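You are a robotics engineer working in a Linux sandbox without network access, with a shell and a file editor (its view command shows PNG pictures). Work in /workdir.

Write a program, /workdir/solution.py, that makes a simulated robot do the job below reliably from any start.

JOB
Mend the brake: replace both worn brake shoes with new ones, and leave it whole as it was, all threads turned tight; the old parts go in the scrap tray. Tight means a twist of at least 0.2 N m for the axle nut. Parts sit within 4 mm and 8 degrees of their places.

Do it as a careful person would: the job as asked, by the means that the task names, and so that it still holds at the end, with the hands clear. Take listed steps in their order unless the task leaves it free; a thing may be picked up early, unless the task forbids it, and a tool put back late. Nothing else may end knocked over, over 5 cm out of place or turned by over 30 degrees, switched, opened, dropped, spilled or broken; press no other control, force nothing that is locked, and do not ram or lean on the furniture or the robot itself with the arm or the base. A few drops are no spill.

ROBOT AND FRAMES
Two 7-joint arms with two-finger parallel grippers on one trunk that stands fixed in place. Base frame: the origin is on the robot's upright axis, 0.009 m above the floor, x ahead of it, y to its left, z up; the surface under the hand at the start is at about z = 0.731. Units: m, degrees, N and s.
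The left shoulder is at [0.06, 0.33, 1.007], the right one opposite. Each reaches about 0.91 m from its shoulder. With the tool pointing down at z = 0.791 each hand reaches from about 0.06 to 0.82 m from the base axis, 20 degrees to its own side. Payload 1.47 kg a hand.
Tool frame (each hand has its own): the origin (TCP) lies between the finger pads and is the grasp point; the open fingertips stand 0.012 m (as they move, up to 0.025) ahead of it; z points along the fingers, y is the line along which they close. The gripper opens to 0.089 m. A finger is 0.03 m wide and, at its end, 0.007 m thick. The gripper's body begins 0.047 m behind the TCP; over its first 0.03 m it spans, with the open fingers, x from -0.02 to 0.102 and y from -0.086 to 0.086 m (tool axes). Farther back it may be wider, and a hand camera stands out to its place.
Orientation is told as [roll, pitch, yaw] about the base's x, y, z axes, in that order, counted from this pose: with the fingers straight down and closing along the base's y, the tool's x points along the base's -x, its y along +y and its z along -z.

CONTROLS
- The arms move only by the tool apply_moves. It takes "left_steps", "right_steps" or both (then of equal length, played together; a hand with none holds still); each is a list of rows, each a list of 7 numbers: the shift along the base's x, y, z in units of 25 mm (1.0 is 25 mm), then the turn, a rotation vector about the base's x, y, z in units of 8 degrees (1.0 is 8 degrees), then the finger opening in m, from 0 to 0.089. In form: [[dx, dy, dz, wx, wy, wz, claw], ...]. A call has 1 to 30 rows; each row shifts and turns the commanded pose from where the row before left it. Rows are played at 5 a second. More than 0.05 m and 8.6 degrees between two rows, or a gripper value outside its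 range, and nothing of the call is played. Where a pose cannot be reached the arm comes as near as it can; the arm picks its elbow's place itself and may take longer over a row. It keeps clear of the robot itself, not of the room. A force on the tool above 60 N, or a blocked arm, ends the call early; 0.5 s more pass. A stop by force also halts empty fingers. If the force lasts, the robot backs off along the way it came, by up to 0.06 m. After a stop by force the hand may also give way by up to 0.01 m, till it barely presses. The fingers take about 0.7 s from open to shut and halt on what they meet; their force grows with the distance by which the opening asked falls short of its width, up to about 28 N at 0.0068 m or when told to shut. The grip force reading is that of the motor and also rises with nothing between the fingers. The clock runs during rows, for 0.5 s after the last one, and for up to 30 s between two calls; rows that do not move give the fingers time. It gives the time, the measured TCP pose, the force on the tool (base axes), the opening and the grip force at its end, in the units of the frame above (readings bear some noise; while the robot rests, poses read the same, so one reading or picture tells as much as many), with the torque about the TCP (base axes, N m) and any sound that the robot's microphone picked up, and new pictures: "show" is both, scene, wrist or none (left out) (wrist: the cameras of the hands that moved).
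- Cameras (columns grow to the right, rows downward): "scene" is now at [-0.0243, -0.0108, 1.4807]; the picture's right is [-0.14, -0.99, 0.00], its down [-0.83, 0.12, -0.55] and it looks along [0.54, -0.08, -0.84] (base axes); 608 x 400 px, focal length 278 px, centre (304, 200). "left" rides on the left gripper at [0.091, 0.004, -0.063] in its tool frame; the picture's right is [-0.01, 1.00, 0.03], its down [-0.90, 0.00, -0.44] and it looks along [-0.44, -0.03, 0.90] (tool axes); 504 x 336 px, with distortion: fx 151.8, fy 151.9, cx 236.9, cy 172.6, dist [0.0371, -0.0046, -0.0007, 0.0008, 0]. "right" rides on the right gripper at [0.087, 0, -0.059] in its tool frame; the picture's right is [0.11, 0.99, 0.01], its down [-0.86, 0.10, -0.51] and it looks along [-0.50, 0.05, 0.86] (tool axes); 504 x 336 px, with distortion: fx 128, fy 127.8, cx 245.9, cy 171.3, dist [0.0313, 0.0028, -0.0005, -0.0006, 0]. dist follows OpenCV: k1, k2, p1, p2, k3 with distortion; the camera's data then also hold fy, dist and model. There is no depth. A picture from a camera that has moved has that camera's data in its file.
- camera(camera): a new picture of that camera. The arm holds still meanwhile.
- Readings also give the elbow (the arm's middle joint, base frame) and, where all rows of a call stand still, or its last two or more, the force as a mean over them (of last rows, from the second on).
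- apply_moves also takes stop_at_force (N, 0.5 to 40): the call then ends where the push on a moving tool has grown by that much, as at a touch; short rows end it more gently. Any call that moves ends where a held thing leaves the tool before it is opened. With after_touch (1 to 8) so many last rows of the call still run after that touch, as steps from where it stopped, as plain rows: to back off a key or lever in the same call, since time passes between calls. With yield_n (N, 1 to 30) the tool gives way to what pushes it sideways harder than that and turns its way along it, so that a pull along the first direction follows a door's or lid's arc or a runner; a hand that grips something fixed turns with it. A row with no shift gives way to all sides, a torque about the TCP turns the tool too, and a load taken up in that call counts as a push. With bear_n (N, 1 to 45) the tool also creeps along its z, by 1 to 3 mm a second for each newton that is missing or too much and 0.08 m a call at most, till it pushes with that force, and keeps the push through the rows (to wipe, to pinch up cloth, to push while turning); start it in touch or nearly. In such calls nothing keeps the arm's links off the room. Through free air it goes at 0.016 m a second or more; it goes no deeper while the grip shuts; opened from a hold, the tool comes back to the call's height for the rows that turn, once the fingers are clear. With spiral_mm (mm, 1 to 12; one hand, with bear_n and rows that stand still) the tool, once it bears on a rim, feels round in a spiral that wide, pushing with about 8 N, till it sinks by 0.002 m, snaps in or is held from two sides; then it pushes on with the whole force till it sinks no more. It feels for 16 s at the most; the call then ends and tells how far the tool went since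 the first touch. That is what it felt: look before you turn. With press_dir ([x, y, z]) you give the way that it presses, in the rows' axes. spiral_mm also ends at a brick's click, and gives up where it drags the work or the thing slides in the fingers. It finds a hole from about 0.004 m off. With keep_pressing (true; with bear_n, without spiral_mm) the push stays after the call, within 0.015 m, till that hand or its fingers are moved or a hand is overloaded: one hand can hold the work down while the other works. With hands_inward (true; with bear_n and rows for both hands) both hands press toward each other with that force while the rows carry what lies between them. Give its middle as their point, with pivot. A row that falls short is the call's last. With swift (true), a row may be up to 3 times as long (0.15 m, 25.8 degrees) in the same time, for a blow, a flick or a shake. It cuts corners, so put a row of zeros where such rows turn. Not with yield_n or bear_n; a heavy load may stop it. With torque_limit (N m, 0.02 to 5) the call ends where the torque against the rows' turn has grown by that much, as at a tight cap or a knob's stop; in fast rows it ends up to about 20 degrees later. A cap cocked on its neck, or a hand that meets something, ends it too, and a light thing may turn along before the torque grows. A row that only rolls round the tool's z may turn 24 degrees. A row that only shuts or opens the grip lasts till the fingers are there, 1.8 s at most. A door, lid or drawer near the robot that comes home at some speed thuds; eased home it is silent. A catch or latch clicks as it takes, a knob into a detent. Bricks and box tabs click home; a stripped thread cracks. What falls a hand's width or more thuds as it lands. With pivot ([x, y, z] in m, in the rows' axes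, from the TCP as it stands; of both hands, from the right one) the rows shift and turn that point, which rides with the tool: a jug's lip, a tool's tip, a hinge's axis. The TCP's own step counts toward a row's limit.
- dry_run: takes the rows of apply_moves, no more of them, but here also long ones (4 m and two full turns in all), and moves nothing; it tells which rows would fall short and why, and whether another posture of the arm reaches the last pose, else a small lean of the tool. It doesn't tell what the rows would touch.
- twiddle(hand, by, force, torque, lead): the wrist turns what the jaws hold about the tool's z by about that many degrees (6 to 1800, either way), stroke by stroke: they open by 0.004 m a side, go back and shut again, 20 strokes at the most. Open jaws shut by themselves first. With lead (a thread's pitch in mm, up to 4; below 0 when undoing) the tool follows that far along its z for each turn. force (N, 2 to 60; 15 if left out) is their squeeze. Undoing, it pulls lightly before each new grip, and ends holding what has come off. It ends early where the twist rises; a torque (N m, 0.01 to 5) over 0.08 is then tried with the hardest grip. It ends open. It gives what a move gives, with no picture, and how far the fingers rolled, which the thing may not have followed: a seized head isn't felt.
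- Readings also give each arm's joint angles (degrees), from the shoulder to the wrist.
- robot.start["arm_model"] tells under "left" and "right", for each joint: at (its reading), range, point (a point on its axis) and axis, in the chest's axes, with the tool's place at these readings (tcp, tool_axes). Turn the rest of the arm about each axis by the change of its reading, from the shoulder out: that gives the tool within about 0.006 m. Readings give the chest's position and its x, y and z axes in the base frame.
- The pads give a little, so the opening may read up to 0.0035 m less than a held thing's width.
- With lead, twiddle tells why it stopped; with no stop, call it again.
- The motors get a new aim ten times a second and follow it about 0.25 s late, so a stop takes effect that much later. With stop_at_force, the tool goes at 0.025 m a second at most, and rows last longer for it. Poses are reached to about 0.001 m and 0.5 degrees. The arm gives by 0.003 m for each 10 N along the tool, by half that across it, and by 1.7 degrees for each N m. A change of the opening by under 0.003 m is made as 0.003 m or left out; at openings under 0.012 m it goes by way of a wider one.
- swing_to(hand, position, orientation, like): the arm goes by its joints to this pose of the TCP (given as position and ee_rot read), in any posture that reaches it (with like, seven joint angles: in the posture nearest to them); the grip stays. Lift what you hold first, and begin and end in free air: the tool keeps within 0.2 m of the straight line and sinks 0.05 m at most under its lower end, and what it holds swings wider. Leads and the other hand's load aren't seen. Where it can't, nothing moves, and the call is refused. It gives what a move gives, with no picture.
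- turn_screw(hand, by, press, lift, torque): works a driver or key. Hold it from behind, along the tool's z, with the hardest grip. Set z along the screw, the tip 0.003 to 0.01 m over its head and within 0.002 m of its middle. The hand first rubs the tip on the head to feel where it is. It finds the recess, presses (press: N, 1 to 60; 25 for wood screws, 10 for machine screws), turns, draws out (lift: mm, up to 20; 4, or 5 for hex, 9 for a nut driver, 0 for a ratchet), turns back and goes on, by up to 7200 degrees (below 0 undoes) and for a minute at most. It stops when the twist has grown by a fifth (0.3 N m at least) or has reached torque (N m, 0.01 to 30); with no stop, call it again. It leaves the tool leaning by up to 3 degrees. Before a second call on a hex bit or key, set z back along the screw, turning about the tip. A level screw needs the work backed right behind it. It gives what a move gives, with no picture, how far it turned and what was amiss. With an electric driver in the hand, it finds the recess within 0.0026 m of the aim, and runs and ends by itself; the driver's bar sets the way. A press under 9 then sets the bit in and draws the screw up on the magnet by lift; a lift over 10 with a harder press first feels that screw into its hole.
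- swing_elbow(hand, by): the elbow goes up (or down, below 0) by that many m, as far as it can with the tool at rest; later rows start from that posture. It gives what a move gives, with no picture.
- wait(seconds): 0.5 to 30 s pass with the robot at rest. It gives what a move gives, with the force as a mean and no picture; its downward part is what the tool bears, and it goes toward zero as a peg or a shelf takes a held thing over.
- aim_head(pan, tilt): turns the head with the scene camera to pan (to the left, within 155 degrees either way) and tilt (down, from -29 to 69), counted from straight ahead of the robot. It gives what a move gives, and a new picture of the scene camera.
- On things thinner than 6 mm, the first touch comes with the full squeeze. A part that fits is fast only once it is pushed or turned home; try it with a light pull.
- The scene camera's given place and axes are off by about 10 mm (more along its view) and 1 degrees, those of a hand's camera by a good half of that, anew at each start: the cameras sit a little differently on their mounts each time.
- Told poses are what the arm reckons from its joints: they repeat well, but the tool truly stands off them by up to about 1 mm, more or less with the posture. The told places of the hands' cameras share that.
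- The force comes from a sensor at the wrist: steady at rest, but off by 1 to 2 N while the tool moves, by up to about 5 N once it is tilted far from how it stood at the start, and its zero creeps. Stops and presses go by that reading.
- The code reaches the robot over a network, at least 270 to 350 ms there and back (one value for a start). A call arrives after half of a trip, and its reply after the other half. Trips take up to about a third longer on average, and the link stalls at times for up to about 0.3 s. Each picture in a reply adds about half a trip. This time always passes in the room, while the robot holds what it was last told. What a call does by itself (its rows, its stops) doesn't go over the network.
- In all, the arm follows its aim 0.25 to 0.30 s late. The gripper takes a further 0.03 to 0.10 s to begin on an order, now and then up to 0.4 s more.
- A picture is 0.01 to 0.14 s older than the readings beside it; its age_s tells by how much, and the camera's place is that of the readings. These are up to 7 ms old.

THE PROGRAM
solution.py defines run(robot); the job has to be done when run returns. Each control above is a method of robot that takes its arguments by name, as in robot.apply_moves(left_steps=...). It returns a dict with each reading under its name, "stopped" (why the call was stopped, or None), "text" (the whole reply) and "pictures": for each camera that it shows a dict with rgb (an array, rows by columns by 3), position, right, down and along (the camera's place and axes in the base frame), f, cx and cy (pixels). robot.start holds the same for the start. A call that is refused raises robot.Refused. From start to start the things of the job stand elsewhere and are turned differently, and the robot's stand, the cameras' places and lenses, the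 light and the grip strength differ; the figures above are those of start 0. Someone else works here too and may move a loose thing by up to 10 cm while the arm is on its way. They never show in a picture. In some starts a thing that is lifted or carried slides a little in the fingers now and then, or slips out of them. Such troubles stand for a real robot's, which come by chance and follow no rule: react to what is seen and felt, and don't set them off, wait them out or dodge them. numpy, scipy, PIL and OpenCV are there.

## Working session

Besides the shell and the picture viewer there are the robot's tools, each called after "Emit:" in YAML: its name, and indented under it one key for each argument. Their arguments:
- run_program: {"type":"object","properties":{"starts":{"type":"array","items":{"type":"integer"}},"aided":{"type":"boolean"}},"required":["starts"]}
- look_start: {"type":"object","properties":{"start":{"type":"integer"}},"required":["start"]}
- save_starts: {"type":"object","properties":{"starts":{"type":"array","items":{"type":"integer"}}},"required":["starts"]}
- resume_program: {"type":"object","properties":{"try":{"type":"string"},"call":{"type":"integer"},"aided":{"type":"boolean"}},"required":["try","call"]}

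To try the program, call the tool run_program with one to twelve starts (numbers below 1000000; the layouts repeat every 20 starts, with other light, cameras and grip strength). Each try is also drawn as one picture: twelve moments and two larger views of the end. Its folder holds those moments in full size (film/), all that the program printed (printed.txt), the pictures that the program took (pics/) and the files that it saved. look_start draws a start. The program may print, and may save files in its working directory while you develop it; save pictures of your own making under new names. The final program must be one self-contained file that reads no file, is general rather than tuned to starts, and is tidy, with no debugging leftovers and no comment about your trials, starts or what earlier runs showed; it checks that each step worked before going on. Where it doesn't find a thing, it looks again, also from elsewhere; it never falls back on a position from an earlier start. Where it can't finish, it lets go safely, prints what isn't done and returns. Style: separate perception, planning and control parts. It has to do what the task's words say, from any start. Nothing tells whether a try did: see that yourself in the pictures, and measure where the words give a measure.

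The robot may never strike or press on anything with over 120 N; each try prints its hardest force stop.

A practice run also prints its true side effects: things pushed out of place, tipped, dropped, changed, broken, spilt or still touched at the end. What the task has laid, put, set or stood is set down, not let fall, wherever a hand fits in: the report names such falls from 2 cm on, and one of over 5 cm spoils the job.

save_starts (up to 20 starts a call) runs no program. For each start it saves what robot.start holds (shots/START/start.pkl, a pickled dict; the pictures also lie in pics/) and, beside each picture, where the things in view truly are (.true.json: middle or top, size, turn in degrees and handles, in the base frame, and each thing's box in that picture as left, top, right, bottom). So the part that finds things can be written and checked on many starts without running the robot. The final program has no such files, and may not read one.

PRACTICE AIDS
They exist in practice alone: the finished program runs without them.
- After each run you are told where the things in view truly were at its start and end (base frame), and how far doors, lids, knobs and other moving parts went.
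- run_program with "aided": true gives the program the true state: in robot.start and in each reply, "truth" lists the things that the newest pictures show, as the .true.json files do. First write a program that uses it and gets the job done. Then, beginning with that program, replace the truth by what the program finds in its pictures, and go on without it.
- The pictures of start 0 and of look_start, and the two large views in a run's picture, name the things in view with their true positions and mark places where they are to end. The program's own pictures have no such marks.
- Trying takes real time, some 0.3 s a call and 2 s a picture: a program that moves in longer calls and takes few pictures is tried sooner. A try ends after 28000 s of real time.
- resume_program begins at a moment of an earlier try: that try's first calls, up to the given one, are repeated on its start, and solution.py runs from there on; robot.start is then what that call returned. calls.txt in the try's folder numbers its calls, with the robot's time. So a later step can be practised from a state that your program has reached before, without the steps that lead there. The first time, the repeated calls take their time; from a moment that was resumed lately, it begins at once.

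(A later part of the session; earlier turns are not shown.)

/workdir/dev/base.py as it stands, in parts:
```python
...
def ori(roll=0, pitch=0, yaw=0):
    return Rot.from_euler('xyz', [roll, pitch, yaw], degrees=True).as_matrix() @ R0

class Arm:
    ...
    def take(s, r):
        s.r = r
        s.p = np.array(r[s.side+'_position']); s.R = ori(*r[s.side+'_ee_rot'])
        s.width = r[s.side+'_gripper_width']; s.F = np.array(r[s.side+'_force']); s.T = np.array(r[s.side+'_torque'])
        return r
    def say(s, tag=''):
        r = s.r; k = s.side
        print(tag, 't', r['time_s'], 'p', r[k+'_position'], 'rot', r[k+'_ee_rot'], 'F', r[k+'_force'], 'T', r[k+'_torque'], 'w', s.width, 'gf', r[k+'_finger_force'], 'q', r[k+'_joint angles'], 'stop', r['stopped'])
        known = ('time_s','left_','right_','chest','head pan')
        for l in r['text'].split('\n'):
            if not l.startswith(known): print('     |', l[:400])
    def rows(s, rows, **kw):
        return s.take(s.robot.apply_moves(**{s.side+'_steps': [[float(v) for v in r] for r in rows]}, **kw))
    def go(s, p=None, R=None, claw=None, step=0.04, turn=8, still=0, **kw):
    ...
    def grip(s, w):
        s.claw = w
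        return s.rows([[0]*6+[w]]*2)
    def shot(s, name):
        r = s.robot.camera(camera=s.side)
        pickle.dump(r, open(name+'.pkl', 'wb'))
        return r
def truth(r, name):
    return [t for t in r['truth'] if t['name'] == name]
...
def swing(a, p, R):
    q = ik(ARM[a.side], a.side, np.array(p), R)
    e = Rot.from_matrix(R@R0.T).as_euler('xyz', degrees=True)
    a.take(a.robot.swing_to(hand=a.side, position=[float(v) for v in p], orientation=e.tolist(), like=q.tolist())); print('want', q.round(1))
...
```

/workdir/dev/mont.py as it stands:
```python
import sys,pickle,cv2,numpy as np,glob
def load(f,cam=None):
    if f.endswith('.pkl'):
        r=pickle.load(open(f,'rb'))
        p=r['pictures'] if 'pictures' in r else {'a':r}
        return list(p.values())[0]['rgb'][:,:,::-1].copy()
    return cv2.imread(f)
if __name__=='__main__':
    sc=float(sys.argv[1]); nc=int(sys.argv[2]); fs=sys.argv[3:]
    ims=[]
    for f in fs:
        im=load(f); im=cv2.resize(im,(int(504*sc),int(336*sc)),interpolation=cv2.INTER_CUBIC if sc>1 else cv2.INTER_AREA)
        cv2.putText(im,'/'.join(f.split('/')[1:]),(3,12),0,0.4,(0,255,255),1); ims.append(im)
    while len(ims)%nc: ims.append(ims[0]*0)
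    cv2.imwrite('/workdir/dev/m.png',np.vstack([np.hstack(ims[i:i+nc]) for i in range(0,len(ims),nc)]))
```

```bash
cd /workdir; R=runs/010_start9; grep -v '|' $R/printed.txt | sed 's/ F .* q / /' | cut -c1-170 | head -44
```

```text
dict_keys(['stopped', 'text', 'time_s', 'left_position', 'left_ee_rot', 'left_force', 'left_torque', 'left_gripper_width', 'left_finger_force', 'left_joint angles', 'left
want [ 24.8  -5.1  -0.  129.1  -0.   56.1 -65.2]
swing t 511.5 p [0.4505, -0.1497, 0.9299] rot [0.1, 0.0, -89.8] [23.2, -5.1, 1.5, 129.1, 0.2, 55.9, -65.5] stop None
still t 512.6 p [0.4502, -0.1498, 0.9302] rot [0.1, 0.1, -90.0] [23.2, -5.2, 1.6, 129.1, 0.2, 55.9, -65.4] stop None
still t 513.7 p [0.4502, -0.1498, 0.9301] rot [0.1, 0.1, -90.0] [23.2, -5.2, 1.6, 129.1, 0.2, 55.9, -65.4] stop None
dx .2 t 514.8 p [0.4502, -0.1498, 0.9301] rot [0.1, 0.1, -90.0] [23.2, -5.2, 1.6, 129.1, 0.2, 55.9, -65.4] stop None
dx .2 t 515.8 p [0.4502, -0.1498, 0.9301] rot [0.1, 0.1, -90.0] [23.2, -5.2, 1.6, 129.1, 0.2, 55.9, -65.4] stop None
dx .2 t 516.9 p [0.4502, -0.1498, 0.9301] rot [0.1, 0.1, -90.0] [23.2, -5.2, 1.6, 129.1, 0.2, 55.9, -65.4] stop None
dx .2 t 518.0 p [0.4509, -0.1497, 0.9303] rot [0.1, 0.1, -90.0] [23.1, -5.0, 1.5, 128.9, 0.2, 56.0, -65.4] stop None
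dx .2 t 519.0 p [0.4509, -0.1497, 0.9303] rot [0.1, 0.1, -90.0] [23.1, -5.0, 1.5, 129.0, 0.2, 55.9, -65.4] stop None
dx .2 t 520.1 p [0.4509, -0.1497, 0.9303] rot [0.1, 0.1, -90.0] [23.1, -5.0, 1.5, 129.0, 0.2, 55.9, -65.4] stop None
dx .2 t 521.1 p [0.4509, -0.1497, 0.9303] rot [0.1, 0.1, -90.0] [23.1, -5.0, 1.5, 129.0, 0.2, 55.9, -65.4] stop None
dx .2 t 522.2 p [0.4509, -0.1497, 0.9303] rot [0.1, 0.1, -90.0] [23.1, -5.0, 1.5, 129.0, 0.2, 55.9, -65.4] stop None
dx .2 t 523.3 p [0.452, -0.1499, 0.9303] rot [0.1, 0.1, -90.0] [23.1, -4.9, 1.5, 128.8, 0.2, 56.0, -65.5] stop None
dx .2 t 524.4 p [0.4519, -0.1498, 0.9302] rot [0.1, 0.1, -90.0] [23.1, -4.9, 1.5, 128.8, 0.2, 56.0, -65.5] stop None
dx -.2 t 525.5 p [0.4519, -0.1498, 0.9302] rot [0.1, 0.1, -90.0] [23.1, -4.9, 1.5, 128.8, 0.2, 56.0, -65.5] stop None
dx -.2 t 526.5 p [0.4519, -0.1498, 0.9302] rot [0.1, 0.1, -90.0] [23.1, -4.9, 1.5, 128.8, 0.2, 56.0, -65.5] stop None
dx -.2 t 527.6 p [0.4511, -0.1497, 0.9301] rot [0.1, 0.1, -90.0] [23.1, -5.1, 1.6, 129.0, 0.2, 55.9, -65.4] stop None
dx -.2 t 528.6 p [0.4512, -0.1498, 0.9301] rot [0.1, 0.1, -90.0] [23.1, -5.0, 1.6, 129.0, 0.2, 55.9, -65.4] stop None
dx -.2 t 529.7 p [0.4512, -0.1498, 0.9301] rot [0.1, 0.1, -90.0] [23.1, -5.0, 1.5, 129.0, 0.2, 55.9, -65.4] stop None
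dx -.2 t 530.8 p [0.4512, -0.1498, 0.9301] rot [0.1, 0.1, -90.0] [23.1, -5.0, 1.6, 129.0, 0.2, 55.9, -65.4] stop None
yaw .2 t 531.9 p [0.4512, -0.1498, 0.9301] rot [0.1, 0.1, -90.0] [23.1, -5.0, 1.6, 129.0, 0.2, 55.9, -65.4] stop None
yaw .2 t 532.9 p [0.4512, -0.1498, 0.9301] rot [0.1, 0.1, -89.5] [23.2, -5.0, 1.5, 129.0, 0.2, 55.9, -65.9] stop None
yaw .2 t 534.0 p [0.4512, -0.1498, 0.9301] rot [0.1, 0.1, -89.5] [23.2, -5.0, 1.5, 129.0, 0.2, 55.9, -65.9] stop None
yaw .2 t 535.1 p [0.4512, -0.1498, 0.9301] rot [0.1, 0.1, -89.5] [23.2, -5.0, 1.5, 129.0, 0.2, 55.9, -65.9] stop None
yaw .2 t 536.1 p [0.4512, -0.1498, 0.9301] rot [0.1, 0.1, -89.0] [23.2, -5.0, 1.5, 129.0, 0.2, 55.9, -66.4] stop None
yaw .2 t 537.2 p [0.4512, -0.1498, 0.9301] rot [0.1, 0.1, -89.0] [23.2, -5.0, 1.5, 129.0, 0.2, 55.9, -66.4] stop None
go t 540.6 p [0.399, 0.0007, 0.9208] rot [0.2, -0.3, -179.6] [31.0, 3.9, 13.5, 120.3, -1.0, 56.2, 44.6] stop None
go t 541.7 p [0.4006, -0.0005, 0.9198] rot [-0.4, 0.2, 179.9] [30.9, 3.6, 13.3, 121.1, -0.8, 55.1, 44.7] stop None
go t 542.8 p [0.3995, -0.0001, 0.9198] rot [0.1, 0.2, 179.9] [31.1, 3.7, 13.4, 120.8, -1.3, 55.5, 45.3] stop None
go t 543.8 p [0.3997, -0.0002, 0.9198] rot [0.1, -0.3, 179.9] [31.0, 4.0, 13.4, 120.3, -1.0, 56.1, 44.9] stop None
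go t 544.9 p [0.4003, 0.0003, 0.9201] rot [0.1, 0.2, 179.9] [31.0, 3.8, 13.4, 120.7, -1.3, 55.6, 45.2] stop None
go t 545.9 p [0.4004, 0.0004, 0.9201] rot [0.1, 0.2, 179.9] [31.0, 3.8, 13.4, 120.6, -1.3, 55.6, 45.3] stop None
down t 547.0 p [0.4001, -0.0004, 0.9007] rot [-0.4, -0.4, -179.6] [30.8, 5.3, 13.4, 122.3, -0.9, 52.6, 44.2] stop None
down t 548.1 p [0.3998, -0.0004, 0.8994] rot [0.1, 0.2, 179.9] [31.1, 5.3, 13.4, 122.5, -1.8, 52.3, 45.6] stop None
down t 549.2 p [0.3995, 0.0011, 0.9008] rot [0.1, 0.2, 179.9] [31.1, 5.4, 13.5, 122.2, -1.8, 52.6, 45.7] stop None
down t 550.2 p [0.4004, -0.0006, 0.8992] rot [0.2, -0.3, 179.9] [31.0, 5.7, 13.4, 122.0, -1.5, 52.8, 45.2] stop None
want [  24.8   -5.1    0.   129.1   -0.    56.1 -155.2]
swing t 555.2 p [0.4502, -0.1496, 0.9299] rot [0.0, -0.2, -0.1] [19.8, -5.3, 5.0, 129.2, 0.5, 55.9, -155.4] stop None
want [ 24.8  -5.1  -0.  129.1  -0.   56.1 144.8]
swing t 562.1 p [0.45, -0.1495, 0.9301] rot [0.1, -0.1, 60.1] [25.2, -5.1, -0.4, 129.0, 0.1, 56.1, 144.6] stop None
want [ -22.9   55.1   -0.    40.2   -0.    84.7 -112.9]
swing t 568.2 p [0.7002, -0.6004, 0.9306] rot [0.1, -0.1, -89.7] [-23.8, 54.9, 2.5, 40.6, -2.1, 84.4, -112.5] stop None
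{'stopped': None, 'text': 'right hand would fall short: row 2, 3, 4 (row 2: the arm is stretched; short by 0.018 m and 0.0 degrees; no clear posture reaches the last pose
```

```bash
cd /workdir; cat > dev/x7.py <<'E'
def u(deg): return np.array([np.cos(np.radians(deg)), np.sin(np.radians(deg)), 0])
def run(robot):
    a = Arm(robot, 'right')
    N='new brake shoe'; S='horseshoe return spring'
    ax=np.array([0.4010,-0.0016,0]); by=-91; Z=np.array([0,0,1.])
    for k,(c,yw,sg) in enumerate((((0.532,-0.266,0),76,1),((0.31,-0.119,0),-65,-1))):
        g=np.array(c)+0.0237*u(yw)
        h=yw+sg*90
        swing(a,g+Z*0.91,ori(0,0,h-180)); a.grip(0.026)
        a.go(g+Z*0.80); a.shot('p%d_0'%k)
        a.go(g+Z*0.77,step=0.002,stop_at_force=3); a.say('touch'); a.rows([[0,0,0.04,0,0,0,0.026]])
        a.grip(0); a.say('grip'); r=a.shot('p%d_1'%k); print(truth(r,N))
        a.go(a.p+Z*0.13); r=a.shot('p%d_2'%k); t=[t for t in truth(r,N) if t['centre'][2]>0.8][0]; print(t); a.say('up')
        eye=np.array(t['centre'])+(0.0117-0.0305)*u(t['yaw'])+0.0437*u(t['yaw']+sg*90); eye=a.R.T@(eye-a.p)
        pin=ax+sg*0.0117*u(by)+0.0437*u(by+90)
        want=by+(0 if sg>0 else 180)+sg*15
        R=Rot.from_euler('z',want-t['yaw'],degrees=True).as_matrix()@a.R
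        p=pin-R@eye; p[2]=0
        swing(a,p+Z*0.92,R); a.say('over'); a.shot('p%d_3'%k)
        a.rows([[0,0,-0.8,0,0,0,0]]*4); a.say('hover'); r=a.shot('p%d_4'%k)
        for i in range(7):
            a.rows([[0,0,-0.04,0,0,0,0]]*5,stop_at_force=10); a.say('down')
            if a.r['stopped']: break
        r=a.shot('p%d_5'%k); print(truth(r,N))
        a.grip(0.017); a.say('open'); a.rows([[0,0,1,0,0,0,0.017]]*4); r=a.shot('p%d_6'%k); print(truth(r,N))
        R=ori(0,0,by+90); o=u(by)*sg
        swing(a,ax+o*0.092+Z*0.92,R); a.grip(0.0)
        a.go(ax+o*0.092+Z*0.80)
        a.go(ax+o*0.06+Z*0.80,step=0.0012,stop_at_force=3); a.say('push'); r=a.shot('p%d_7'%k); print(truth(r,N))
        a.go(a.p+o*0.01); a.go(a.p+Z*0.12)
    swing(a,[0.4995,-0.139,0.92],ori(0,0,-1)); a.grip(0.07); a.go([0.4995,-0.139,0.7625]); a.grip(0); a.say('grip'); r=a.shot('s0'); print(truth(r,S))
    a.go(a.p+Z*0.15);  r=a.shot('s1'); print(truth(r,S)); a.say()
E
cat dev/base.py dev/x7.py > solution.py
```

```text
(no output)
```

Emit:
resume_program:
  try: "runs/008_start9"
  call: 223
  aided: true

```text
start 9: the program ran to its end; ended at 632 s after 71 calls; force stops 0; side effects: bk spring is still touched; picture: runs/011_start9/film.png
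truly, at the start (base frame, m): new brake shoe middle [0.532, -0.266, 0.748], turned 76.0 degrees; new brake shoe middle [0.31, -0.119, 0.748], turned -65.0 degrees; ribbed alloy drum middle [0.401, -0.002, 0.8], turned -91.0 degrees; axle washer middle [0.401, -0.002, 0.833], turned -91.0 degrees; axle nut middle [0.401, -0.002, 0.842], turned 44.0 degrees; scrap top [0.396, 0.218, 0.741], turned -91.0 degrees; scrap tray middle [0.396, 0.218, 0.75], turned -91.0 degrees; brake leaflet middle [0.683, 0.045, 0.864], turned -81.0 degrees; cylinder barrel middle [0.275, -0.378, 0.777], turned -71.0 degrees
truly, at the end (base frame, m): new brake shoe middle [0.4, -0.032, 0.781], turned -91.0 degrees; new brake shoe middle [0.406, 0.038, 0.781], turned 77.0 degrees; horseshoe return spring middle [0.493, -0.14, 0.892], turned -91.0 degrees; ribbed alloy drum middle [0.396, 0.2, 0.771], turned -91.0 degrees; axle washer middle [0.39, -0.27, 0.739], turned -91.0 degrees; axle nut middle [0.32, -0.231, 0.742], turned -89.0 degrees; worn brake shoe middle [0.256, 0.02, 0.762], turned -100.0 degrees; worn brake shoe middle [0.264, 0.139, 0.765], turned 94.0 degrees; scrap top [0.396, 0.218, 0.741], turned -91.0 degrees; brake leaflet middle [0.683, 0.045, 0.864], turned -81.0 degrees; cylinder head middle [0.512, -0.424, 0.759], turned -66.0 degrees; cylinder barrel middle [0.275, -0.378, 0.777], turned -71.0 degrees; scrap tray middle [0.396, 0.218, 0.75], turned -91.0 degrees
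: [0.057, 0.109, 0.023], 'yaw': 74.0, 'tilt': 180, 'foot_top_z': [0.769, 0.792]}]
open t 604.7 p [0.4147, 0.0644, 0.8102] rot [-0.1, 0.4, 164.8] F [-0.6, -0.2, 0.2] T [0.05, -0.08, 0.0] w 0.0168 gf 0.1 q [47.1, 23.3, 1.0, 113.9, -1.0, 42.6, 64.0] stop None
     | right joints allow a turn about the tool's z of: [150.0, -270.0]
     | stops so far: 1
[{'name': 'new brake shoe', 'centre': [0.4, -0.032, 0.781], 'size': [0.057, 0.109, 0.023], 'yaw': -91.0, 'tilt': 0, 'foot_top_z': [0.769, 0.792]}, {'name': 'new brake shoe', 'centre': [0.408, 0.04, 0.781], 'size': [0.057, 0.109, 0.023], 'yaw': 74.0, 'tilt': 180, 'foot_top_z': [0.769, 0.792]}]
want [  50.8   16.1    0.   104.4   -0.    59.5 -128.2]
push t 618.0 p [0.4026, 0.0811, 0.8003] rot [0.1, -0.1, -1.1] F [-0.1, 0.0, 0.3] T [0.01, -0.01, -0.01] w 0.0 gf 22.7 q [50.8, 25.2, -0.6, 112.9, 0.4, 41.8, -129.0] stop stopped in row 10 (right hand): the force on the tool changed by as much as was asked; the commanded pose now lies on the row's line, as far along as the tool got
     | right joints allow a turn about the tool's z of: [340.0, -80.0]
     | stops so far: 1
     | stopped in row 10 (right hand): the force on the tool changed by as much as was asked; the commanded pose now lies on the row's line, as far along as the tool got
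[{'name': 'new brake shoe', 'centre': [0.4, -0.032, 0.781], 'size': [0.057, 0.109, 0.023], 'yaw': -91.0, 'tilt': 0, 'foot_top_z': [0.769, 0.792]}, {'name': 'new brake shoe', 'centre': [0.406, 0.038, 0.781], 'size': [0.057, 0.109, 0.023], 'yaw': 77.0, 'tilt': 180, 'foot_top_z': [0.769, 0.792]}]
want [  23.5    4.7    0.   119.5   -0.    55.9 -155.5]
grip t 628.6 p [0.4991, -0.1391, 0.7622] rot [0.1, -0.1, -1.0] F [-0.3, 0.0, 0.2] T [0.0, -0.04, 0.0] w 0.0557 gf 27.6 q [28.4, 21.7, -4.8, 126.8, 3.5, 31.5, -158.1] stop None
     | right joints allow a turn about the tool's z of: [360.0, -60.0]
     | stops so far: 1
[{'name': 'horseshoe return spring', 'centre': [0.493, -0.139, 0.741], 'size': [0.059, 0.066, 0.016], 'yaw': -91.0, 'tilt': 7, 'foot_top_z': [0.73, 0.753]}]
[{'name': 'horseshoe return spring', 'centre': [0.493, -0.14, 0.892], 'size': [0.059, 0.066, 0.016], 'yaw': -91.0, 'tilt': 7, 'foot_top_z': [0.88, 0.904]}]
 t 631.0 p [0.4987, -0.1391, 0.9121] rot [0.1, 0.0, -1.0] F [-0.4, 0.3, -0.3] T [-0.03, -0.05, 0.0] w 0.0557 gf 27.9 q [27.6, 5.1, -4.2, 120.3, 0.5, 54.5, -155.9] stop None
     | right joints allow a turn about the tool's z of: [330.0, -20.0]
     | stops so far: 1
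```

```bash
cd /workdir; R=runs/011_start9; grep -v '|' $R/printed.txt | sed "s/ q \[[^]]*\]//; s/'size': \[[^]]*\]//g; s/'name': 'new brake shoe', //g; s/stopped in row.*/STOP/" | cut -c1-200 | head -44;  python3 dev/mont.py 1.2 3 $R/p0_{1,2,3,4,5,7}.pkl $R/p1_{4,5,7}.pkl
```

```text
want [  10.3    6.5    0.   118.9   -0.    54.6 -155.7]
touch t 520.7 p [0.5386, -0.2435, 0.7768] rot [-0.3, 0.1, -14.2] F [-0.1, -0.3, 0.3] T [0.04, -0.03, 0.0] w 0.0261 gf 0.0 stop STOP
grip t 523.3 p [0.5385, -0.2433, 0.7777] rot [-0.2, 0.1, -14.2] F [-0.1, 0.2, 0.0] T [0.05, 0.01, -0.01] w 0.0081 gf 27.6 stop None
[{'centre': [0.532, -0.268, 0.748], , 'yaw': 77.0, 'tilt': 0, 'foot_top_z': [0.737, 0.76]}, {'centre': [0.31, -0.119, 0.748], , 'yaw': -65.0, 'tilt': 180, 'foot_top_z': [0.737, 0.76]}]
{'centre': [0.532, -0.268, 0.879], , 'yaw': 77.0, 'tilt': 0, 'foot_top_z': [0.867, 0.89]}
up t 525.7 p [0.5378, -0.2439, 0.9083] rot [-0.2, 0.2, -14.2] F [-0.3, 0.2, -1.4] T [0.0, -0.04, 0.0] w 0.0081 gf 27.8 stop None
want [ 3.670e+01 -2.700e+00  0.000e+00  1.282e+02  1.000e-01  5.420e+01
  2.380e+01]
over t 530.8 p [0.4123, -0.0666, 0.9203] rot [0.0, 0.1, -167.0] F [-0.5, -0.2, -1.4] T [0.0, -0.06, 0.0] w 0.0081 gf 28.0 stop None
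hover t 533.0 p [0.4121, -0.0664, 0.8406] rot [0.0, 0.2, -166.9] F [-0.3, -0.1, -0.9] T [0.01, -0.05, -0.01] w 0.0081 gf 27.5 stop None
down t 535.4 p [0.4122, -0.0668, 0.835] rot [0.0, 0.1, -166.9] F [-0.4, 0.1, -0.9] T [-0.03, -0.05, 0.0] w 0.0081 gf 27.8 stop None
down t 537.3 p [0.4124, -0.0666, 0.8303] rot [0.0, 0.1, -166.9] F [-0.2, 0.1, -1.2] T [-0.03, -0.02, 0.0] w 0.0081 gf 27.6 stop None
down t 539.1 p [0.4122, -0.0666, 0.8251] rot [0.0, 0.1, -166.9] F [-0.4, -0.1, -1.1] T [-0.02, -0.05, 0.0] w 0.0081 gf 27.5 stop None
down t 541.0 p [0.4126, -0.0665, 0.8206] rot [0.0, 0.1, -166.9] F [-0.3, 0.2, -1.1] T [-0.05, -0.05, 0.0] w 0.0081 gf 28.1 stop None
down t 542.9 p [0.4125, -0.0669, 0.815] rot [0.0, 0.1, -166.9] F [-0.6, 0.0, -1.1] T [-0.03, -0.08, 0.0] w 0.0081 gf 28.1 stop None
down t 544.7 p [0.4126, -0.0669, 0.8106] rot [0.0, 0.1, -166.9] F [-0.7, 0.1, -0.7] T [-0.01, -0.07, 0.0] w 0.0081 gf 27.9 stop None
down t 546.5 p [0.4127, -0.0667, 0.8103] rot [-0.1, 0.3, -167.1] F [-1.5, -0.8, 0.6] T [0.04, -0.11, 0.04] w 0.0081 gf 28.1 stop STOP
[{'centre': [0.406, -0.043, 0.781], , 'yaw': -76.0, 'tilt': 0, 'foot_top_z': [0.769, 0.792]}, {'centre': [0.31, -0.119, 0.748], , 'yaw': -65.0, 'tilt': 180, 'foot_top_z': [0.737, 0.76]}]
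open t 548.7 p [0.4127, -0.0666, 0.8103] rot [-0.1, 0.3, -167.1] F [-0.3, -0.3, 0.0] T [0.05, -0.04, -0.01] w 0.0177 gf 0.1 stop None
[{'centre': [0.406, -0.043, 0.781], , 'yaw': -76.0, 'tilt': 0, 'foot_top_z': [0.769, 0.792]}, {'centre': [0.31, -0.119, 0.748], , 'yaw': -65.0, 'tilt': 180, 'foot_top_z': [0.737, 0.76]}]
want [  34.9   -7.4   -0.   133.2   -0.    54.2 -144.1]
push t 563.2 p [0.399, -0.073, 0.7989] rot [-0.1, 0.1, -0.9] F [-0.3, -0.9, 0.0] T [0.02, -0.05, -0.01] w 0.0 gf 22.9 stop STOP
[{'centre': [0.4, -0.032, 0.781], , 'yaw': -91.0, 'tilt': 0, 'foot_top_z': [0.769, 0.792]}, {'centre': [0.31, -0.119, 0.748], , 'yaw': -65.0, 'tilt': 180, 'foot_top_z': [0.737, 0.76]}]
want [  36.1  -25.2    0.   151.1   -0.    54.2 -168.9]
touch t 575.3 p [0.3202, -0.1398, 0.7768] rot [0.2, 0.2, 25.1] F [-0.5, -0.1, 0.1] T [0.02, -0.07, -0.01] w 0.0261 gf 0.0 stop STOP
grip t 577.9 p [0.3204, -0.1398, 0.7777] rot [0.1, 0.2, 25.1] F [-0.4, 0.1, 0.2] T [-0.02, -0.04, -0.01] w 0.0081 gf 27.7 stop None
[{'centre': [0.4, -0.032, 0.781], , 'yaw': -91.0, 'tilt': 0, 'foot_top_z': [0.769, 0.792]}, {'centre': [0.31, -0.118, 0.748], , 'yaw': -66.0, 'tilt': 180, 'foot_top_z': [0.737, 0.76]}]
{'centre': [0.309, -0.118, 0.878], , 'yaw': -66.0, 'tilt': 180, 'foot_top_z': [0.867, 0.89]}
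up t 580.1 p [0.3199, -0.1404, 0.9073] rot [0.1, 0.2, 25.1] F [-0.6, -0.2, -1.5] T [0.01, -0.08, -0.01] w 0.0081 gf 28.0 stop None
want [ 48.1  13.8  -0.  107.6  -0.3  58.6  63.1]
over t 586.2 p [0.4138, 0.0638, 0.9201] rot [0.1, 0.3, 165.1] F [-0.5, -0.1, -1.5] T [0.04, -0.07, -0.01] w 0.0081 gf 28.1 stop None
hover t 588.6 p [0.4142, 0.0636, 0.84] rot [0.1, 0.3, 165.1] F [-0.5, -0.3, -1.3] T [0.06, -0.07, -0.01] w 0.0081 gf 28.2 stop None
down t 590.9 p [0.4142, 0.0641, 0.8355] rot [0.1, 0.3, 165.1] F [-0.4, -0.1, -1.0] T [0.05, -0.07, 0.0] w 0.0081 gf 28.7 stop None
down t 592.9 p [0.4143, 0.0641, 0.8302] rot [0.1, 0.3, 165.1] F [-0.4, 0.1, -1.0] T [0.02, -0.06, -0.01] w 0.0081 gf 28.0 stop None
down t 594.8 p [0.4141, 0.0643, 0.8254] rot [0.0, 0.3, 165.1] F [-0.5, 0.0, -1.1] T [0.04, -0.07, 0.0] w 0.0081 gf 27.8 stop None
down t 596.7 p [0.414, 0.0643, 0.8202] rot [0.1, 0.3, 165.1] F [-0.5, 0.0, -1.0] T [0.04, -0.07, -0.01] w 0.0081 gf 28.0 stop None
down t 598.5 p [0.4143, 0.0645, 0.8152] rot [0.1, 0.3, 165.1] F [-0.5, 0.1, -1.2] T [0.02, -0.07, 0.0] w 0.0081 gf 28.0 stop None
down t 600.4 p [0.414, 0.0644, 0.8101] rot [0.1, 0.3, 165.1] F [-0.5, 0.2, -0.9] T [0.01, -0.07, 0.0] w 0.0081 gf 28.1 stop None
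down t 602.3 p [0.4146, 0.0644, 0.8102] rot [0.0, 0.3, 164.9] F [-3.5, -1.0, 7.0] T [-0.13, -0.25, -0.15] w 0.0081 gf 28.2 stop None
[{'centre': [0.4, -0.032, 0.781], , 'yaw': -91.0, 'tilt': 0, 'foot_top_z': [0.769, 0.792]}, {'centre': [0.408, 0.04, 0.781], , 'yaw': 74.0, 'tilt': 180, 'foot_top_z': [0.769, 0.792]}]
open t 604.7 p [0.4147, 0.0644, 0.8102] rot [-0.1, 0.4, 164.8] F [-0.6, -0.2, 0.2] T [0.05, -0.08, 0.0] w 0.0168 gf 0.1 stop None
[{'centre': [0.4, -0.032, 0.781], , 'yaw': -91.0, 'tilt': 0, 'foot_top_z': [0.769, 0.792]}, {'centre': [0.408, 0.04, 0.781], , 'yaw': 74.0, 'tilt': 180, 'foot_top_z': [0.769, 0.792]}]
want [  50.8   16.1    0.   104.4   -0.    59.5 -128.2]
push t 618.0 p [0.4026, 0.0811, 0.8003] rot [0.1, -0.1, -1.1] F [-0.1, 0.0, 0.3] T [0.01, -0.01, -0.01] w 0.0 gf 22.7 stop STOP
```

View /workdir/dev/m.png

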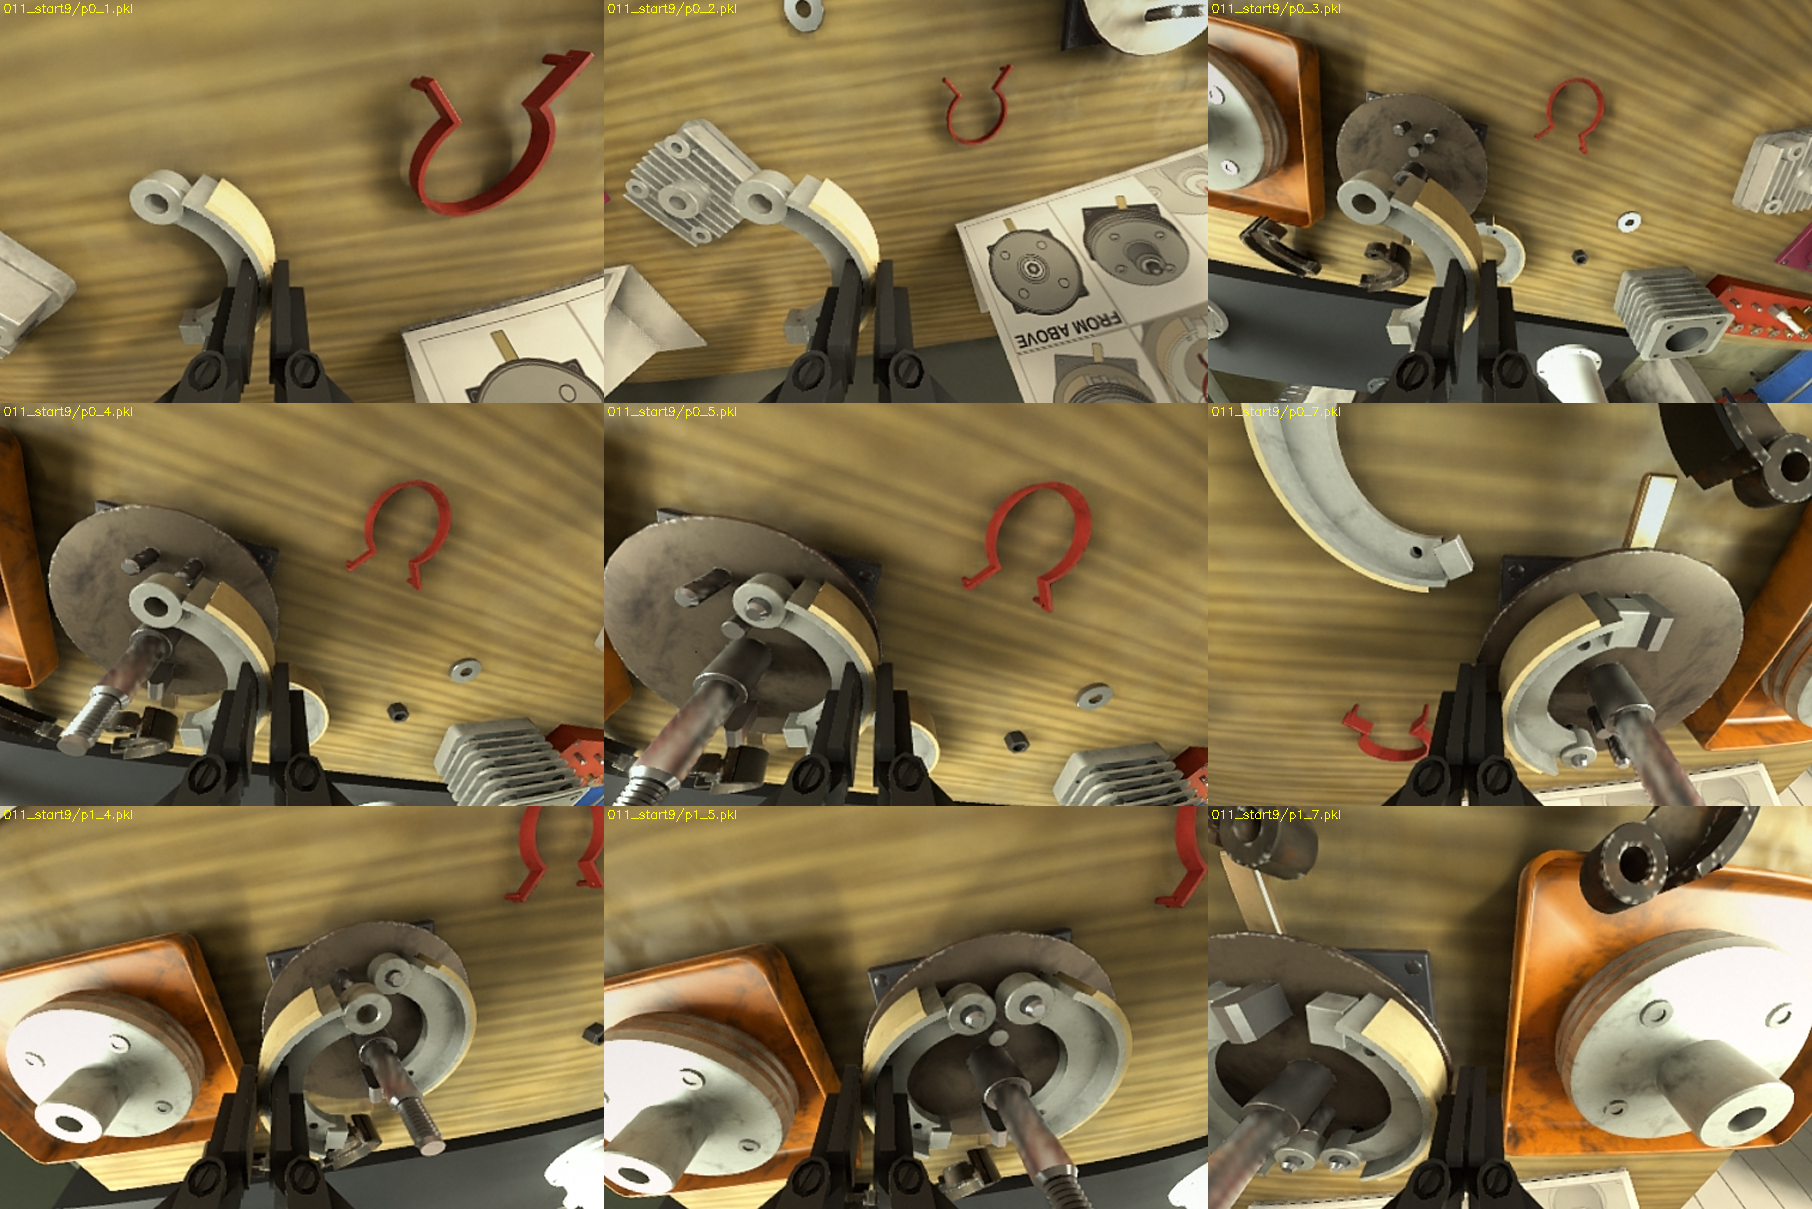

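```bash
cd /workdir; tail -11 runs/011_start9/calls.txt; cat > dev/x8.py <<'E'
def u(deg): return np.array([np.cos(np.radians(deg)), np.sin(np.radians(deg)), 0])
def run(robot):
    a = Arm(robot, 'right')
    N='new brake shoe'; S='horseshoe return spring'
    def tr(name,n): r=a.shot(name); print('   ',name,[(t['centre'],t['yaw'],t['tilt']) for t in truth(r,n)]); return truth(r,n)
    def by(d,n=1,**k): a.rows([[*(np.array(d)/n/0.025),0,0,0,a.claw]]*n,**k)
    ax=np.array([0.4010,-0.0016,0]); Z=np.array([0,0,1.]); o=u(89)
    a.go(ax+o*0.06+Z*0.80,step=0.001,stop_at_force=7); a.say('push'); tr('push',N)
    a.go(a.p+o*0.01); a.go(a.p+Z*0.12)
    R=ori(0,7,-1); tip=R@Z*0.0225
    swing(a,np.array([0.4990,-0.139,0.90])-tip,R); a.grip(0.07); by([0,0,0.7415-0.90],4); a.grip(0); a.say('grip'); tr('s0',S)
    by(Z*0.15,4); swing(a,ax+Z*0.92,ori(0,0,-1)); t=tr('s1',S)[0]; a.say()
    by([0.3958-t['centre'][0],-0.0016-t['centre'][1],0.794-t['centre'][2]],6); a.say('hover'); tr('s2',S); z0=a.p[2]
    for i,d in enumerate(([0,0],[1,0],[2,0],[-1,0],[-2,0],[0,1],[0,2],[0,-1],[0,-2],[0,0])):
        d=np.r_[d,0]/1000; by(d); by(-Z*0.013,13,stop_at_force=4); a.say(str(d)); tr('s3_%d'%i,S)
        if i<9: by(Z*(z0-a.p[2]),3); by(-d)
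    a.grip(0.066); tr('s4',S); by(Z*0.12,4)
    D='ribbed alloy drum'
    swing(a,[0.396,0.2,0.92],ori()); by(Z*(0.806-0.92),3); a.grip(0); by(Z*0.13,5); swing(a,ax+[0.002,0,0.93],ori()); tr('d0',D)
    for i in range(11):
        by(-Z*0.01,5,stop_at_force=15); a.say('drum')
        if i==2: tr('d1',D)
        if a.r['stopped']: break
    a.grip(0.06); tr('d2',D); by(Z*0.08,3)
    W='axle washer'
    swing(a,[0.39,-0.27,0.92],ori()); by(Z*(0.763-0.92),4); a.grip(0); a.say(); by(Z*0.15,5); swing(a,ax+[0.002,0,0.885],ori()); tr('w0',W)
    by(-Z*0.03,30,stop_at_force=5); a.say('washer'); tr('w1',W)
    if a.p[2]>0.86: by([-0.002,0,0.002]); by(-Z*0.03,30,stop_at_force=5); a.say('washer')
    a.grip(0.045); tr('w2',W); by(Z*0.06,3)
    W='axle nut'
    swing(a,[0.32,-0.231,0.92],ori(0,0,-59)); by(Z*(0.765-0.92),4); a.grip(0); a.say(); by(Z*0.15,5); swing(a,ax+[0.001,0,0.885],ori(0,0,-90)); tr('n0',W)
    by(-Z*0.02,20,stop_at_force=4); a.say('nut'); tr('n1',W)
    for i in range(3):
        a.take(robot.twiddle(hand='right', by=(360,1800,1800)[i], force=30, lead=1.67, torque=0.4)); a.say('tw'); tr('n%d'%(i+2),W)
        if a.r['stopped']: break
    a.claw=0.04; by(Z*0.1,5)
E
cat dev/base.py dev/x8.py > solution.py
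```

```text
284 618.0 s apply_moves
285 618.4 s camera
286 619.7 s apply_moves
287 621.2 s apply_moves
288 623.0 s swing_to
289 624.8 s apply_moves
290 626.6 s apply_moves
291 628.6 s apply_moves
292 629.0 s camera
293 631.0 s apply_moves
294 631.4 s camera
```

Emit:
resume_program:
  try: "runs/011_start9"
  call: 285
  aided: true

```text
start 9: the program ran to its end; ended at 939 s after 113 calls; force stops 0; side effects: none; picture: runs/012_start9/film.png
truly, at the start (base frame, m): new brake shoe middle [0.532, -0.266, 0.748], turned 76.0 degrees; new brake shoe middle [0.31, -0.119, 0.748], turned -65.0 degrees; ribbed alloy drum middle [0.401, -0.002, 0.8], turned -91.0 degrees; axle washer middle [0.401, -0.002, 0.833], turned -91.0 degrees; axle nut middle [0.401, -0.002, 0.842], turned 44.0 degrees; scrap top [0.396, 0.218, 0.741], turned -91.0 degrees; scrap tray middle [0.396, 0.218, 0.75], turned -91.0 degrees; brake leaflet middle [0.683, 0.045, 0.864], turned -81.0 degrees; cylinder barrel middle [0.275, -0.378, 0.777], turned -71.0 degrees
truly, at the end (base frame, m): new brake shoe middle [0.4, -0.032, 0.781], turned -90.0 degrees; new brake shoe middle [0.4, 0.029, 0.781], turned 89.0 degrees; horseshoe return spring middle [0.396, -0.001, 0.784], turned -91.0 degrees; ribbed alloy drum middle [0.402, -0.001, 0.8], turned -90.0 degrees; axle washer middle [0.402, -0.002, 0.833], turned -91.0 degrees; axle nut middle [0.401, -0.002, 0.84], turned -140.0 degrees; worn brake shoe middle [0.256, 0.02, 0.762], turned -100.0 degrees; worn brake shoe middle [0.264, 0.139, 0.765], turned 94.0 degrees; scrap top [0.396, 0.218, 0.741], turned -91.0 degrees; scrap tray middle [0.396, 0.218, 0.75], turned -91.0 degrees; brake leaflet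 middle [0.683, 0.045, 0.864], turned -81.0 degrees; cylinder barrel middle [0.275, -0.378, 0.777], turned -71.0 degrees
-0.3, 0.2] T [0.06, -0.02, -0.01] w 0.0299 gf 27.2 q [37.3, 9.4, 6.8, 125.1, -1.6, 45.5, -135.0] stop stopped in row 25 (right hand): the force on the tool changed by as much as was asked; the commanded pose now lies on the row's line, as far along as the tool got
     | right joints allow a turn about the tool's z of: [310.0, -40.0]
     | stops so far: 1
     | stopped in row 25 (right hand): the force on the tool changed by as much as was asked; the commanded pose now lies on the row's line, as far along as the tool got
    w2 [([0.402, -0.002, 0.833], -91.0, 0)]
want [  20.8  -36.5    0.   157.    -0.    59.5 -100.2]
 t 785.1 p [0.32, -0.2308, 0.7655] rot [0.0, 0.0, -58.9] F [-0.4, -0.1, -0.1] T [0.03, -0.05, -0.02] w 0.018 gf 27.9 q [22.0, -8.7, -1.2, 167.8, -0.4, 20.9, -99.9] stop None
     | right joints allow a turn about the tool's z of: [300.0, -80.0]
     | stops so far: 1
want [ 43.8   6.6  -0.  123.3  -0.   50.1 -46.2]
    n0 [([0.402, -0.003, 0.862], -120.0, 0)]
nut t 794.0 p [0.402, -0.002, 0.8753] rot [0.0, 0.1, -89.9] F [-1.0, 0.4, -0.3] T [0.04, -0.08, -0.01] w 0.018 gf 28.0 q [39.7, 7.4, 4.2, 124.1, -0.6, 48.5, -45.8] stop stopped in row 13 (right hand): the force on the tool changed by as much as was asked; the commanded pose now lies on the row's line, as far along as the tool got
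     | right joints allow a turn about the tool's z of: [220.0, -130.0]
     | stops so far: 1
     | stopped in row 13 (right hand): the force on the tool changed by as much as was asked; the commanded pose now lies on the row's line, as far along as the tool got
    n1 [([0.402, -0.002, 0.853], -120.0, 0)]
tw t 814.7 p [0.4016, -0.0015, 0.8743] rot [-0.1, -0.1, 89.9] F [-0.5, -0.3, 0.0] T [0.06, -0.07, -0.01] w 0.0281 gf 0.1 q [44.1, 7.4, -0.2, 124.3, 0.1, 48.1, 133.9] stop None
     | stops so far: 1
     | fingers rolled: 360.0
     | strokes: 3
    n2 [([0.401, -0.002, 0.849], -120.0, 0)]
tw t 875.3 p [0.4014, -0.0014, 0.8712] rot [-0.1, -0.2, 69.9] F [-0.3, -0.1, -0.1] T [0.03, -0.03, -0.02] w 0.0281 gf 0.0 q [35.9, 7.8, 8.1, 124.5, -1.5, 47.6, 155.1] stop None
     | stops so far: 1
     | fingers rolled: 920.0
     | strokes: 6
    n3 [([0.401, -0.002, 0.845], 40.0, 0)]
tw t 936.1 p [0.4014, -0.0021, 0.8674] rot [0.3, 0.0, 69.5] F [-0.3, 0.1, 0.0] T [0.0, -0.04, -0.02] w 0.0281 gf 0.0 q [34.3, 8.3, 9.6, 124.5, -1.5, 47.5, 155.4] stop None
     | stops so far: 1
     | fingers rolled: 900.0
     | strokes: 6
    n4 [([0.401, -0.002, 0.84], -140.0, 0)]
```

```bash
cd /workdir; R=runs/012_start9; grep -v '|' $R/printed.txt | grep -v want | sed "s/ q \[[^]]*\]//; s/ T \[[^]]*\]//; s/'size': \[[^]]*\]//g; s/'name': 'new brake shoe', //g; s/stopped in row.*/STOP/" | cut -c1-200 | head -50; python3 dev/mont.py 1.2 3 $R/s{2,3_0,3_2,3_4}.pkl $R/d1.pkl $R/w{0,1}.pkl $R/n{0,1}.pkl
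```

```text
push t 623.0 p [0.4029, 0.0704, 0.8015] rot [0.5, -0.2, -0.8] F [-0.1, 1.4, -0.3] w 0.0 gf 22.7 stop STOP
    push [([0.4, -0.032, 0.781], -91.0, 0), ([0.401, 0.028, 0.781], 90.0, 180)]
grip t 633.3 p [0.5016, -0.1386, 0.7642] rot [-0.1, 6.9, -0.9] F [-0.3, 0.3, 0.5] w 0.0557 gf 27.8 stop None
    s0 [([0.493, -0.139, 0.741], -91.0, 7)]
    s1 [([0.395, -0.002, 0.897], -91.0, 0)]
 t 638.5 p [0.4016, -0.0022, 0.9204] rot [0.0, 0.1, -1.1] F [-0.5, 0.1, -0.6] w 0.0557 gf 27.6 stop None
hover t 641.9 p [0.402, -0.0006, 0.8168] rot [0.0, 0.1, -1.0] F [-0.2, 0.0, -0.1] w 0.0557 gf 28.0 stop None
    s2 [([0.396, -0.001, 0.793], -91.0, 0)]
[0. 0. 0.] t 647.0 p [0.4022, -0.0008, 0.8075] rot [0.0, 0.1, -1.1] F [-0.1, -0.1, 0.7] w 0.0557 gf 28.6 stop STOP
    s3_0 [([0.396, -0.001, 0.784], -91.0, 0)]
[0.001 0.    0.   ] t 654.6 p [0.403, -0.0009, 0.8075] rot [0.0, 0.1, -1.1] F [-0.5, 0.2, 0.2] w 0.0557 gf 27.8 stop STOP
    s3_1 [([0.397, -0.001, 0.784], -91.0, 0)]
[0.002 0.    0.   ] t 661.9 p [0.404, -0.0011, 0.8073] rot [0.0, 0.1, -1.1] F [0.0, 0.1, 0.7] w 0.0557 gf 27.7 stop STOP
    s3_2 [([0.398, -0.001, 0.784], -91.0, 0)]
[-0.001  0.     0.   ] t 669.5 p [0.4009, -0.0004, 0.8075] rot [0.0, 0.1, -1.1] F [-0.3, 0.0, 0.7] w 0.0557 gf 27.4 stop STOP
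    s3_3 [([0.395, -0.001, 0.784], -91.0, 0)]
[-0.002  0.     0.   ] t 677.1 p [0.4003, -0.0009, 0.8074] rot [0.0, 0.1, -1.1] F [-0.5, -0.3, 0.5] w 0.0557 gf 28.0 stop STOP
    s3_4 [([0.394, -0.001, 0.784], -91.0, 0)]
[0.    0.001 0.   ] t 684.6 p [0.4018, 0.0007, 0.8074] rot [0.0, 0.1, -1.1] F [0.0, 0.0, 0.3] w 0.0557 gf 27.8 stop STOP
    s3_5 [([0.396, 0.0, 0.784], -91.0, 0)]
[0.    0.002 0.   ] t 691.0 p [0.4022, 0.0008, 0.8135] rot [0.0, 0.1, -1.0] F [-0.1, -0.7, 0.0] w 0.0557 gf 28.1 stop STOP
    s3_6 [([0.396, 0.001, 0.79], -91.0, 1)]
[ 0.    -0.001  0.   ] t 698.5 p [0.4021, -0.0014, 0.8077] rot [0.0, 0.1, -1.1] F [0.0, -0.1, 0.2] w 0.0557 gf 27.8 stop STOP
    s3_7 [([0.396, -0.002, 0.784], -91.0, 1)]
[ 0.    -0.002  0.   ] t 706.1 p [0.4023, -0.0025, 0.8074] rot [0.0, 0.1, -1.1] F [-0.4, 0.1, 0.1] w 0.0557 gf 27.9 stop STOP
    s3_8 [([0.396, -0.003, 0.784], -91.0, 0)]
[0. 0. 0.] t 713.6 p [0.4019, -0.0007, 0.8075] rot [0.0, 0.1, -1.1] F [-0.1, 0.2, 0.3] w 0.0557 gf 27.3 stop STOP
    s3_9 [([0.396, -0.001, 0.784], -91.0, 0)]
    s4 [([0.396, -0.001, 0.784], -91.0, 0)]
    d0 [([0.403, -0.002, 0.893], -91.0, 0)]
drum t 730.8 p [0.403, -0.002, 0.9197] rot [0.0, 0.1, 0.1] F [-0.2, -0.2, -6.1] w 0.0415 gf 28.4 stop None
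drum t 732.7 p [0.4026, -0.0018, 0.91] rot [0.0, 0.1, 0.1] F [-0.1, 0.2, -6.5] w 0.0415 gf 28.6 stop None
drum t 734.6 p [0.4028, -0.0011, 0.8997] rot [0.0, 0.1, 0.1] F [-0.1, -0.1, -6.2] w 0.0415 gf 27.6 stop None
    d1 [([0.402, -0.002, 0.865], -91.0, 0)]
drum t 737.0 p [0.4032, -0.0019, 0.8907] rot [0.0, 0.1, 0.1] F [-0.1, 0.0, -6.3] w 0.0415 gf 28.1 stop None
drum t 738.9 p [0.4028, -0.0019, 0.8798] rot [0.0, 0.1, 0.1] F [-0.1, 0.0, -6.0] w 0.0415 gf 28.1 stop None
drum t 740.8 p [0.4027, -0.0014, 0.87] rot [0.0, 0.1, 0.1] F [-0.5, 0.2, -6.8] w 0.0415 gf 27.3 stop None
drum t 742.6 p [0.402, -0.0012, 0.86] rot [0.0, 0.3, 0.1] F [-2.9, 0.3, -6.0] w 0.0415 gf 27.7 stop None
drum t 744.5 p [0.4021, -0.0015, 0.8501] rot [0.0, 0.2, 0.1] F [-3.0, 0.3, -6.1] w 0.0415 gf 28.0 stop None
drum t 746.4 p [0.4019, -0.0012, 0.8399] rot [0.0, 0.2, 0.1] F [-3.4, 0.4, -6.1] w 0.0415 gf 27.6 stop None
drum t 748.6 p [0.4021, -0.0011, 0.836] rot [0.0, 0.1, 0.1] F [-3.5, -0.3, -4.9] w 0.0415 gf 27.8 stop STOP
    d2 [([0.402, -0.002, 0.8], -90.0, 0)]
 t 758.6 p [0.3907, -0.2697, 0.7631] rot [0.0, 0.0, 0.2] F [-0.1, 0.1, 0.1] w 0.0299 gf 28.3 stop None
    w0 [([0.403, -0.003, 0.862], -91.0, 0)]
washer t 767.4 p [0.4038, -0.0029, 0.8748] rot [0.0, 0.0, 0.1] F [-0.6, 0.1, 0.3] w 0.0299 gf 28.0 stop STOP
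    w1 [([0.404, -0.003, 0.851], -91.0, 0)]
washer t 775.6 p [0.4019, -0.0012, 0.8565] rot [0.0, -0.1, 0.1] F [-0.2, -0.3, 0.2] w 0.0299 gf 27.2 stop STOP
    w2 [([0.402, -0.002, 0.833], -91.0, 0)]
 t 785.1 p [0.32, -0.2308, 0.7655] rot [0.0, 0.0, -58.9] F [-0.4, -0.1, -0.1] w 0.018 gf 27.9 stop None
    n0 [([0.402, -0.003, 0.862], -120.0, 0)]
```

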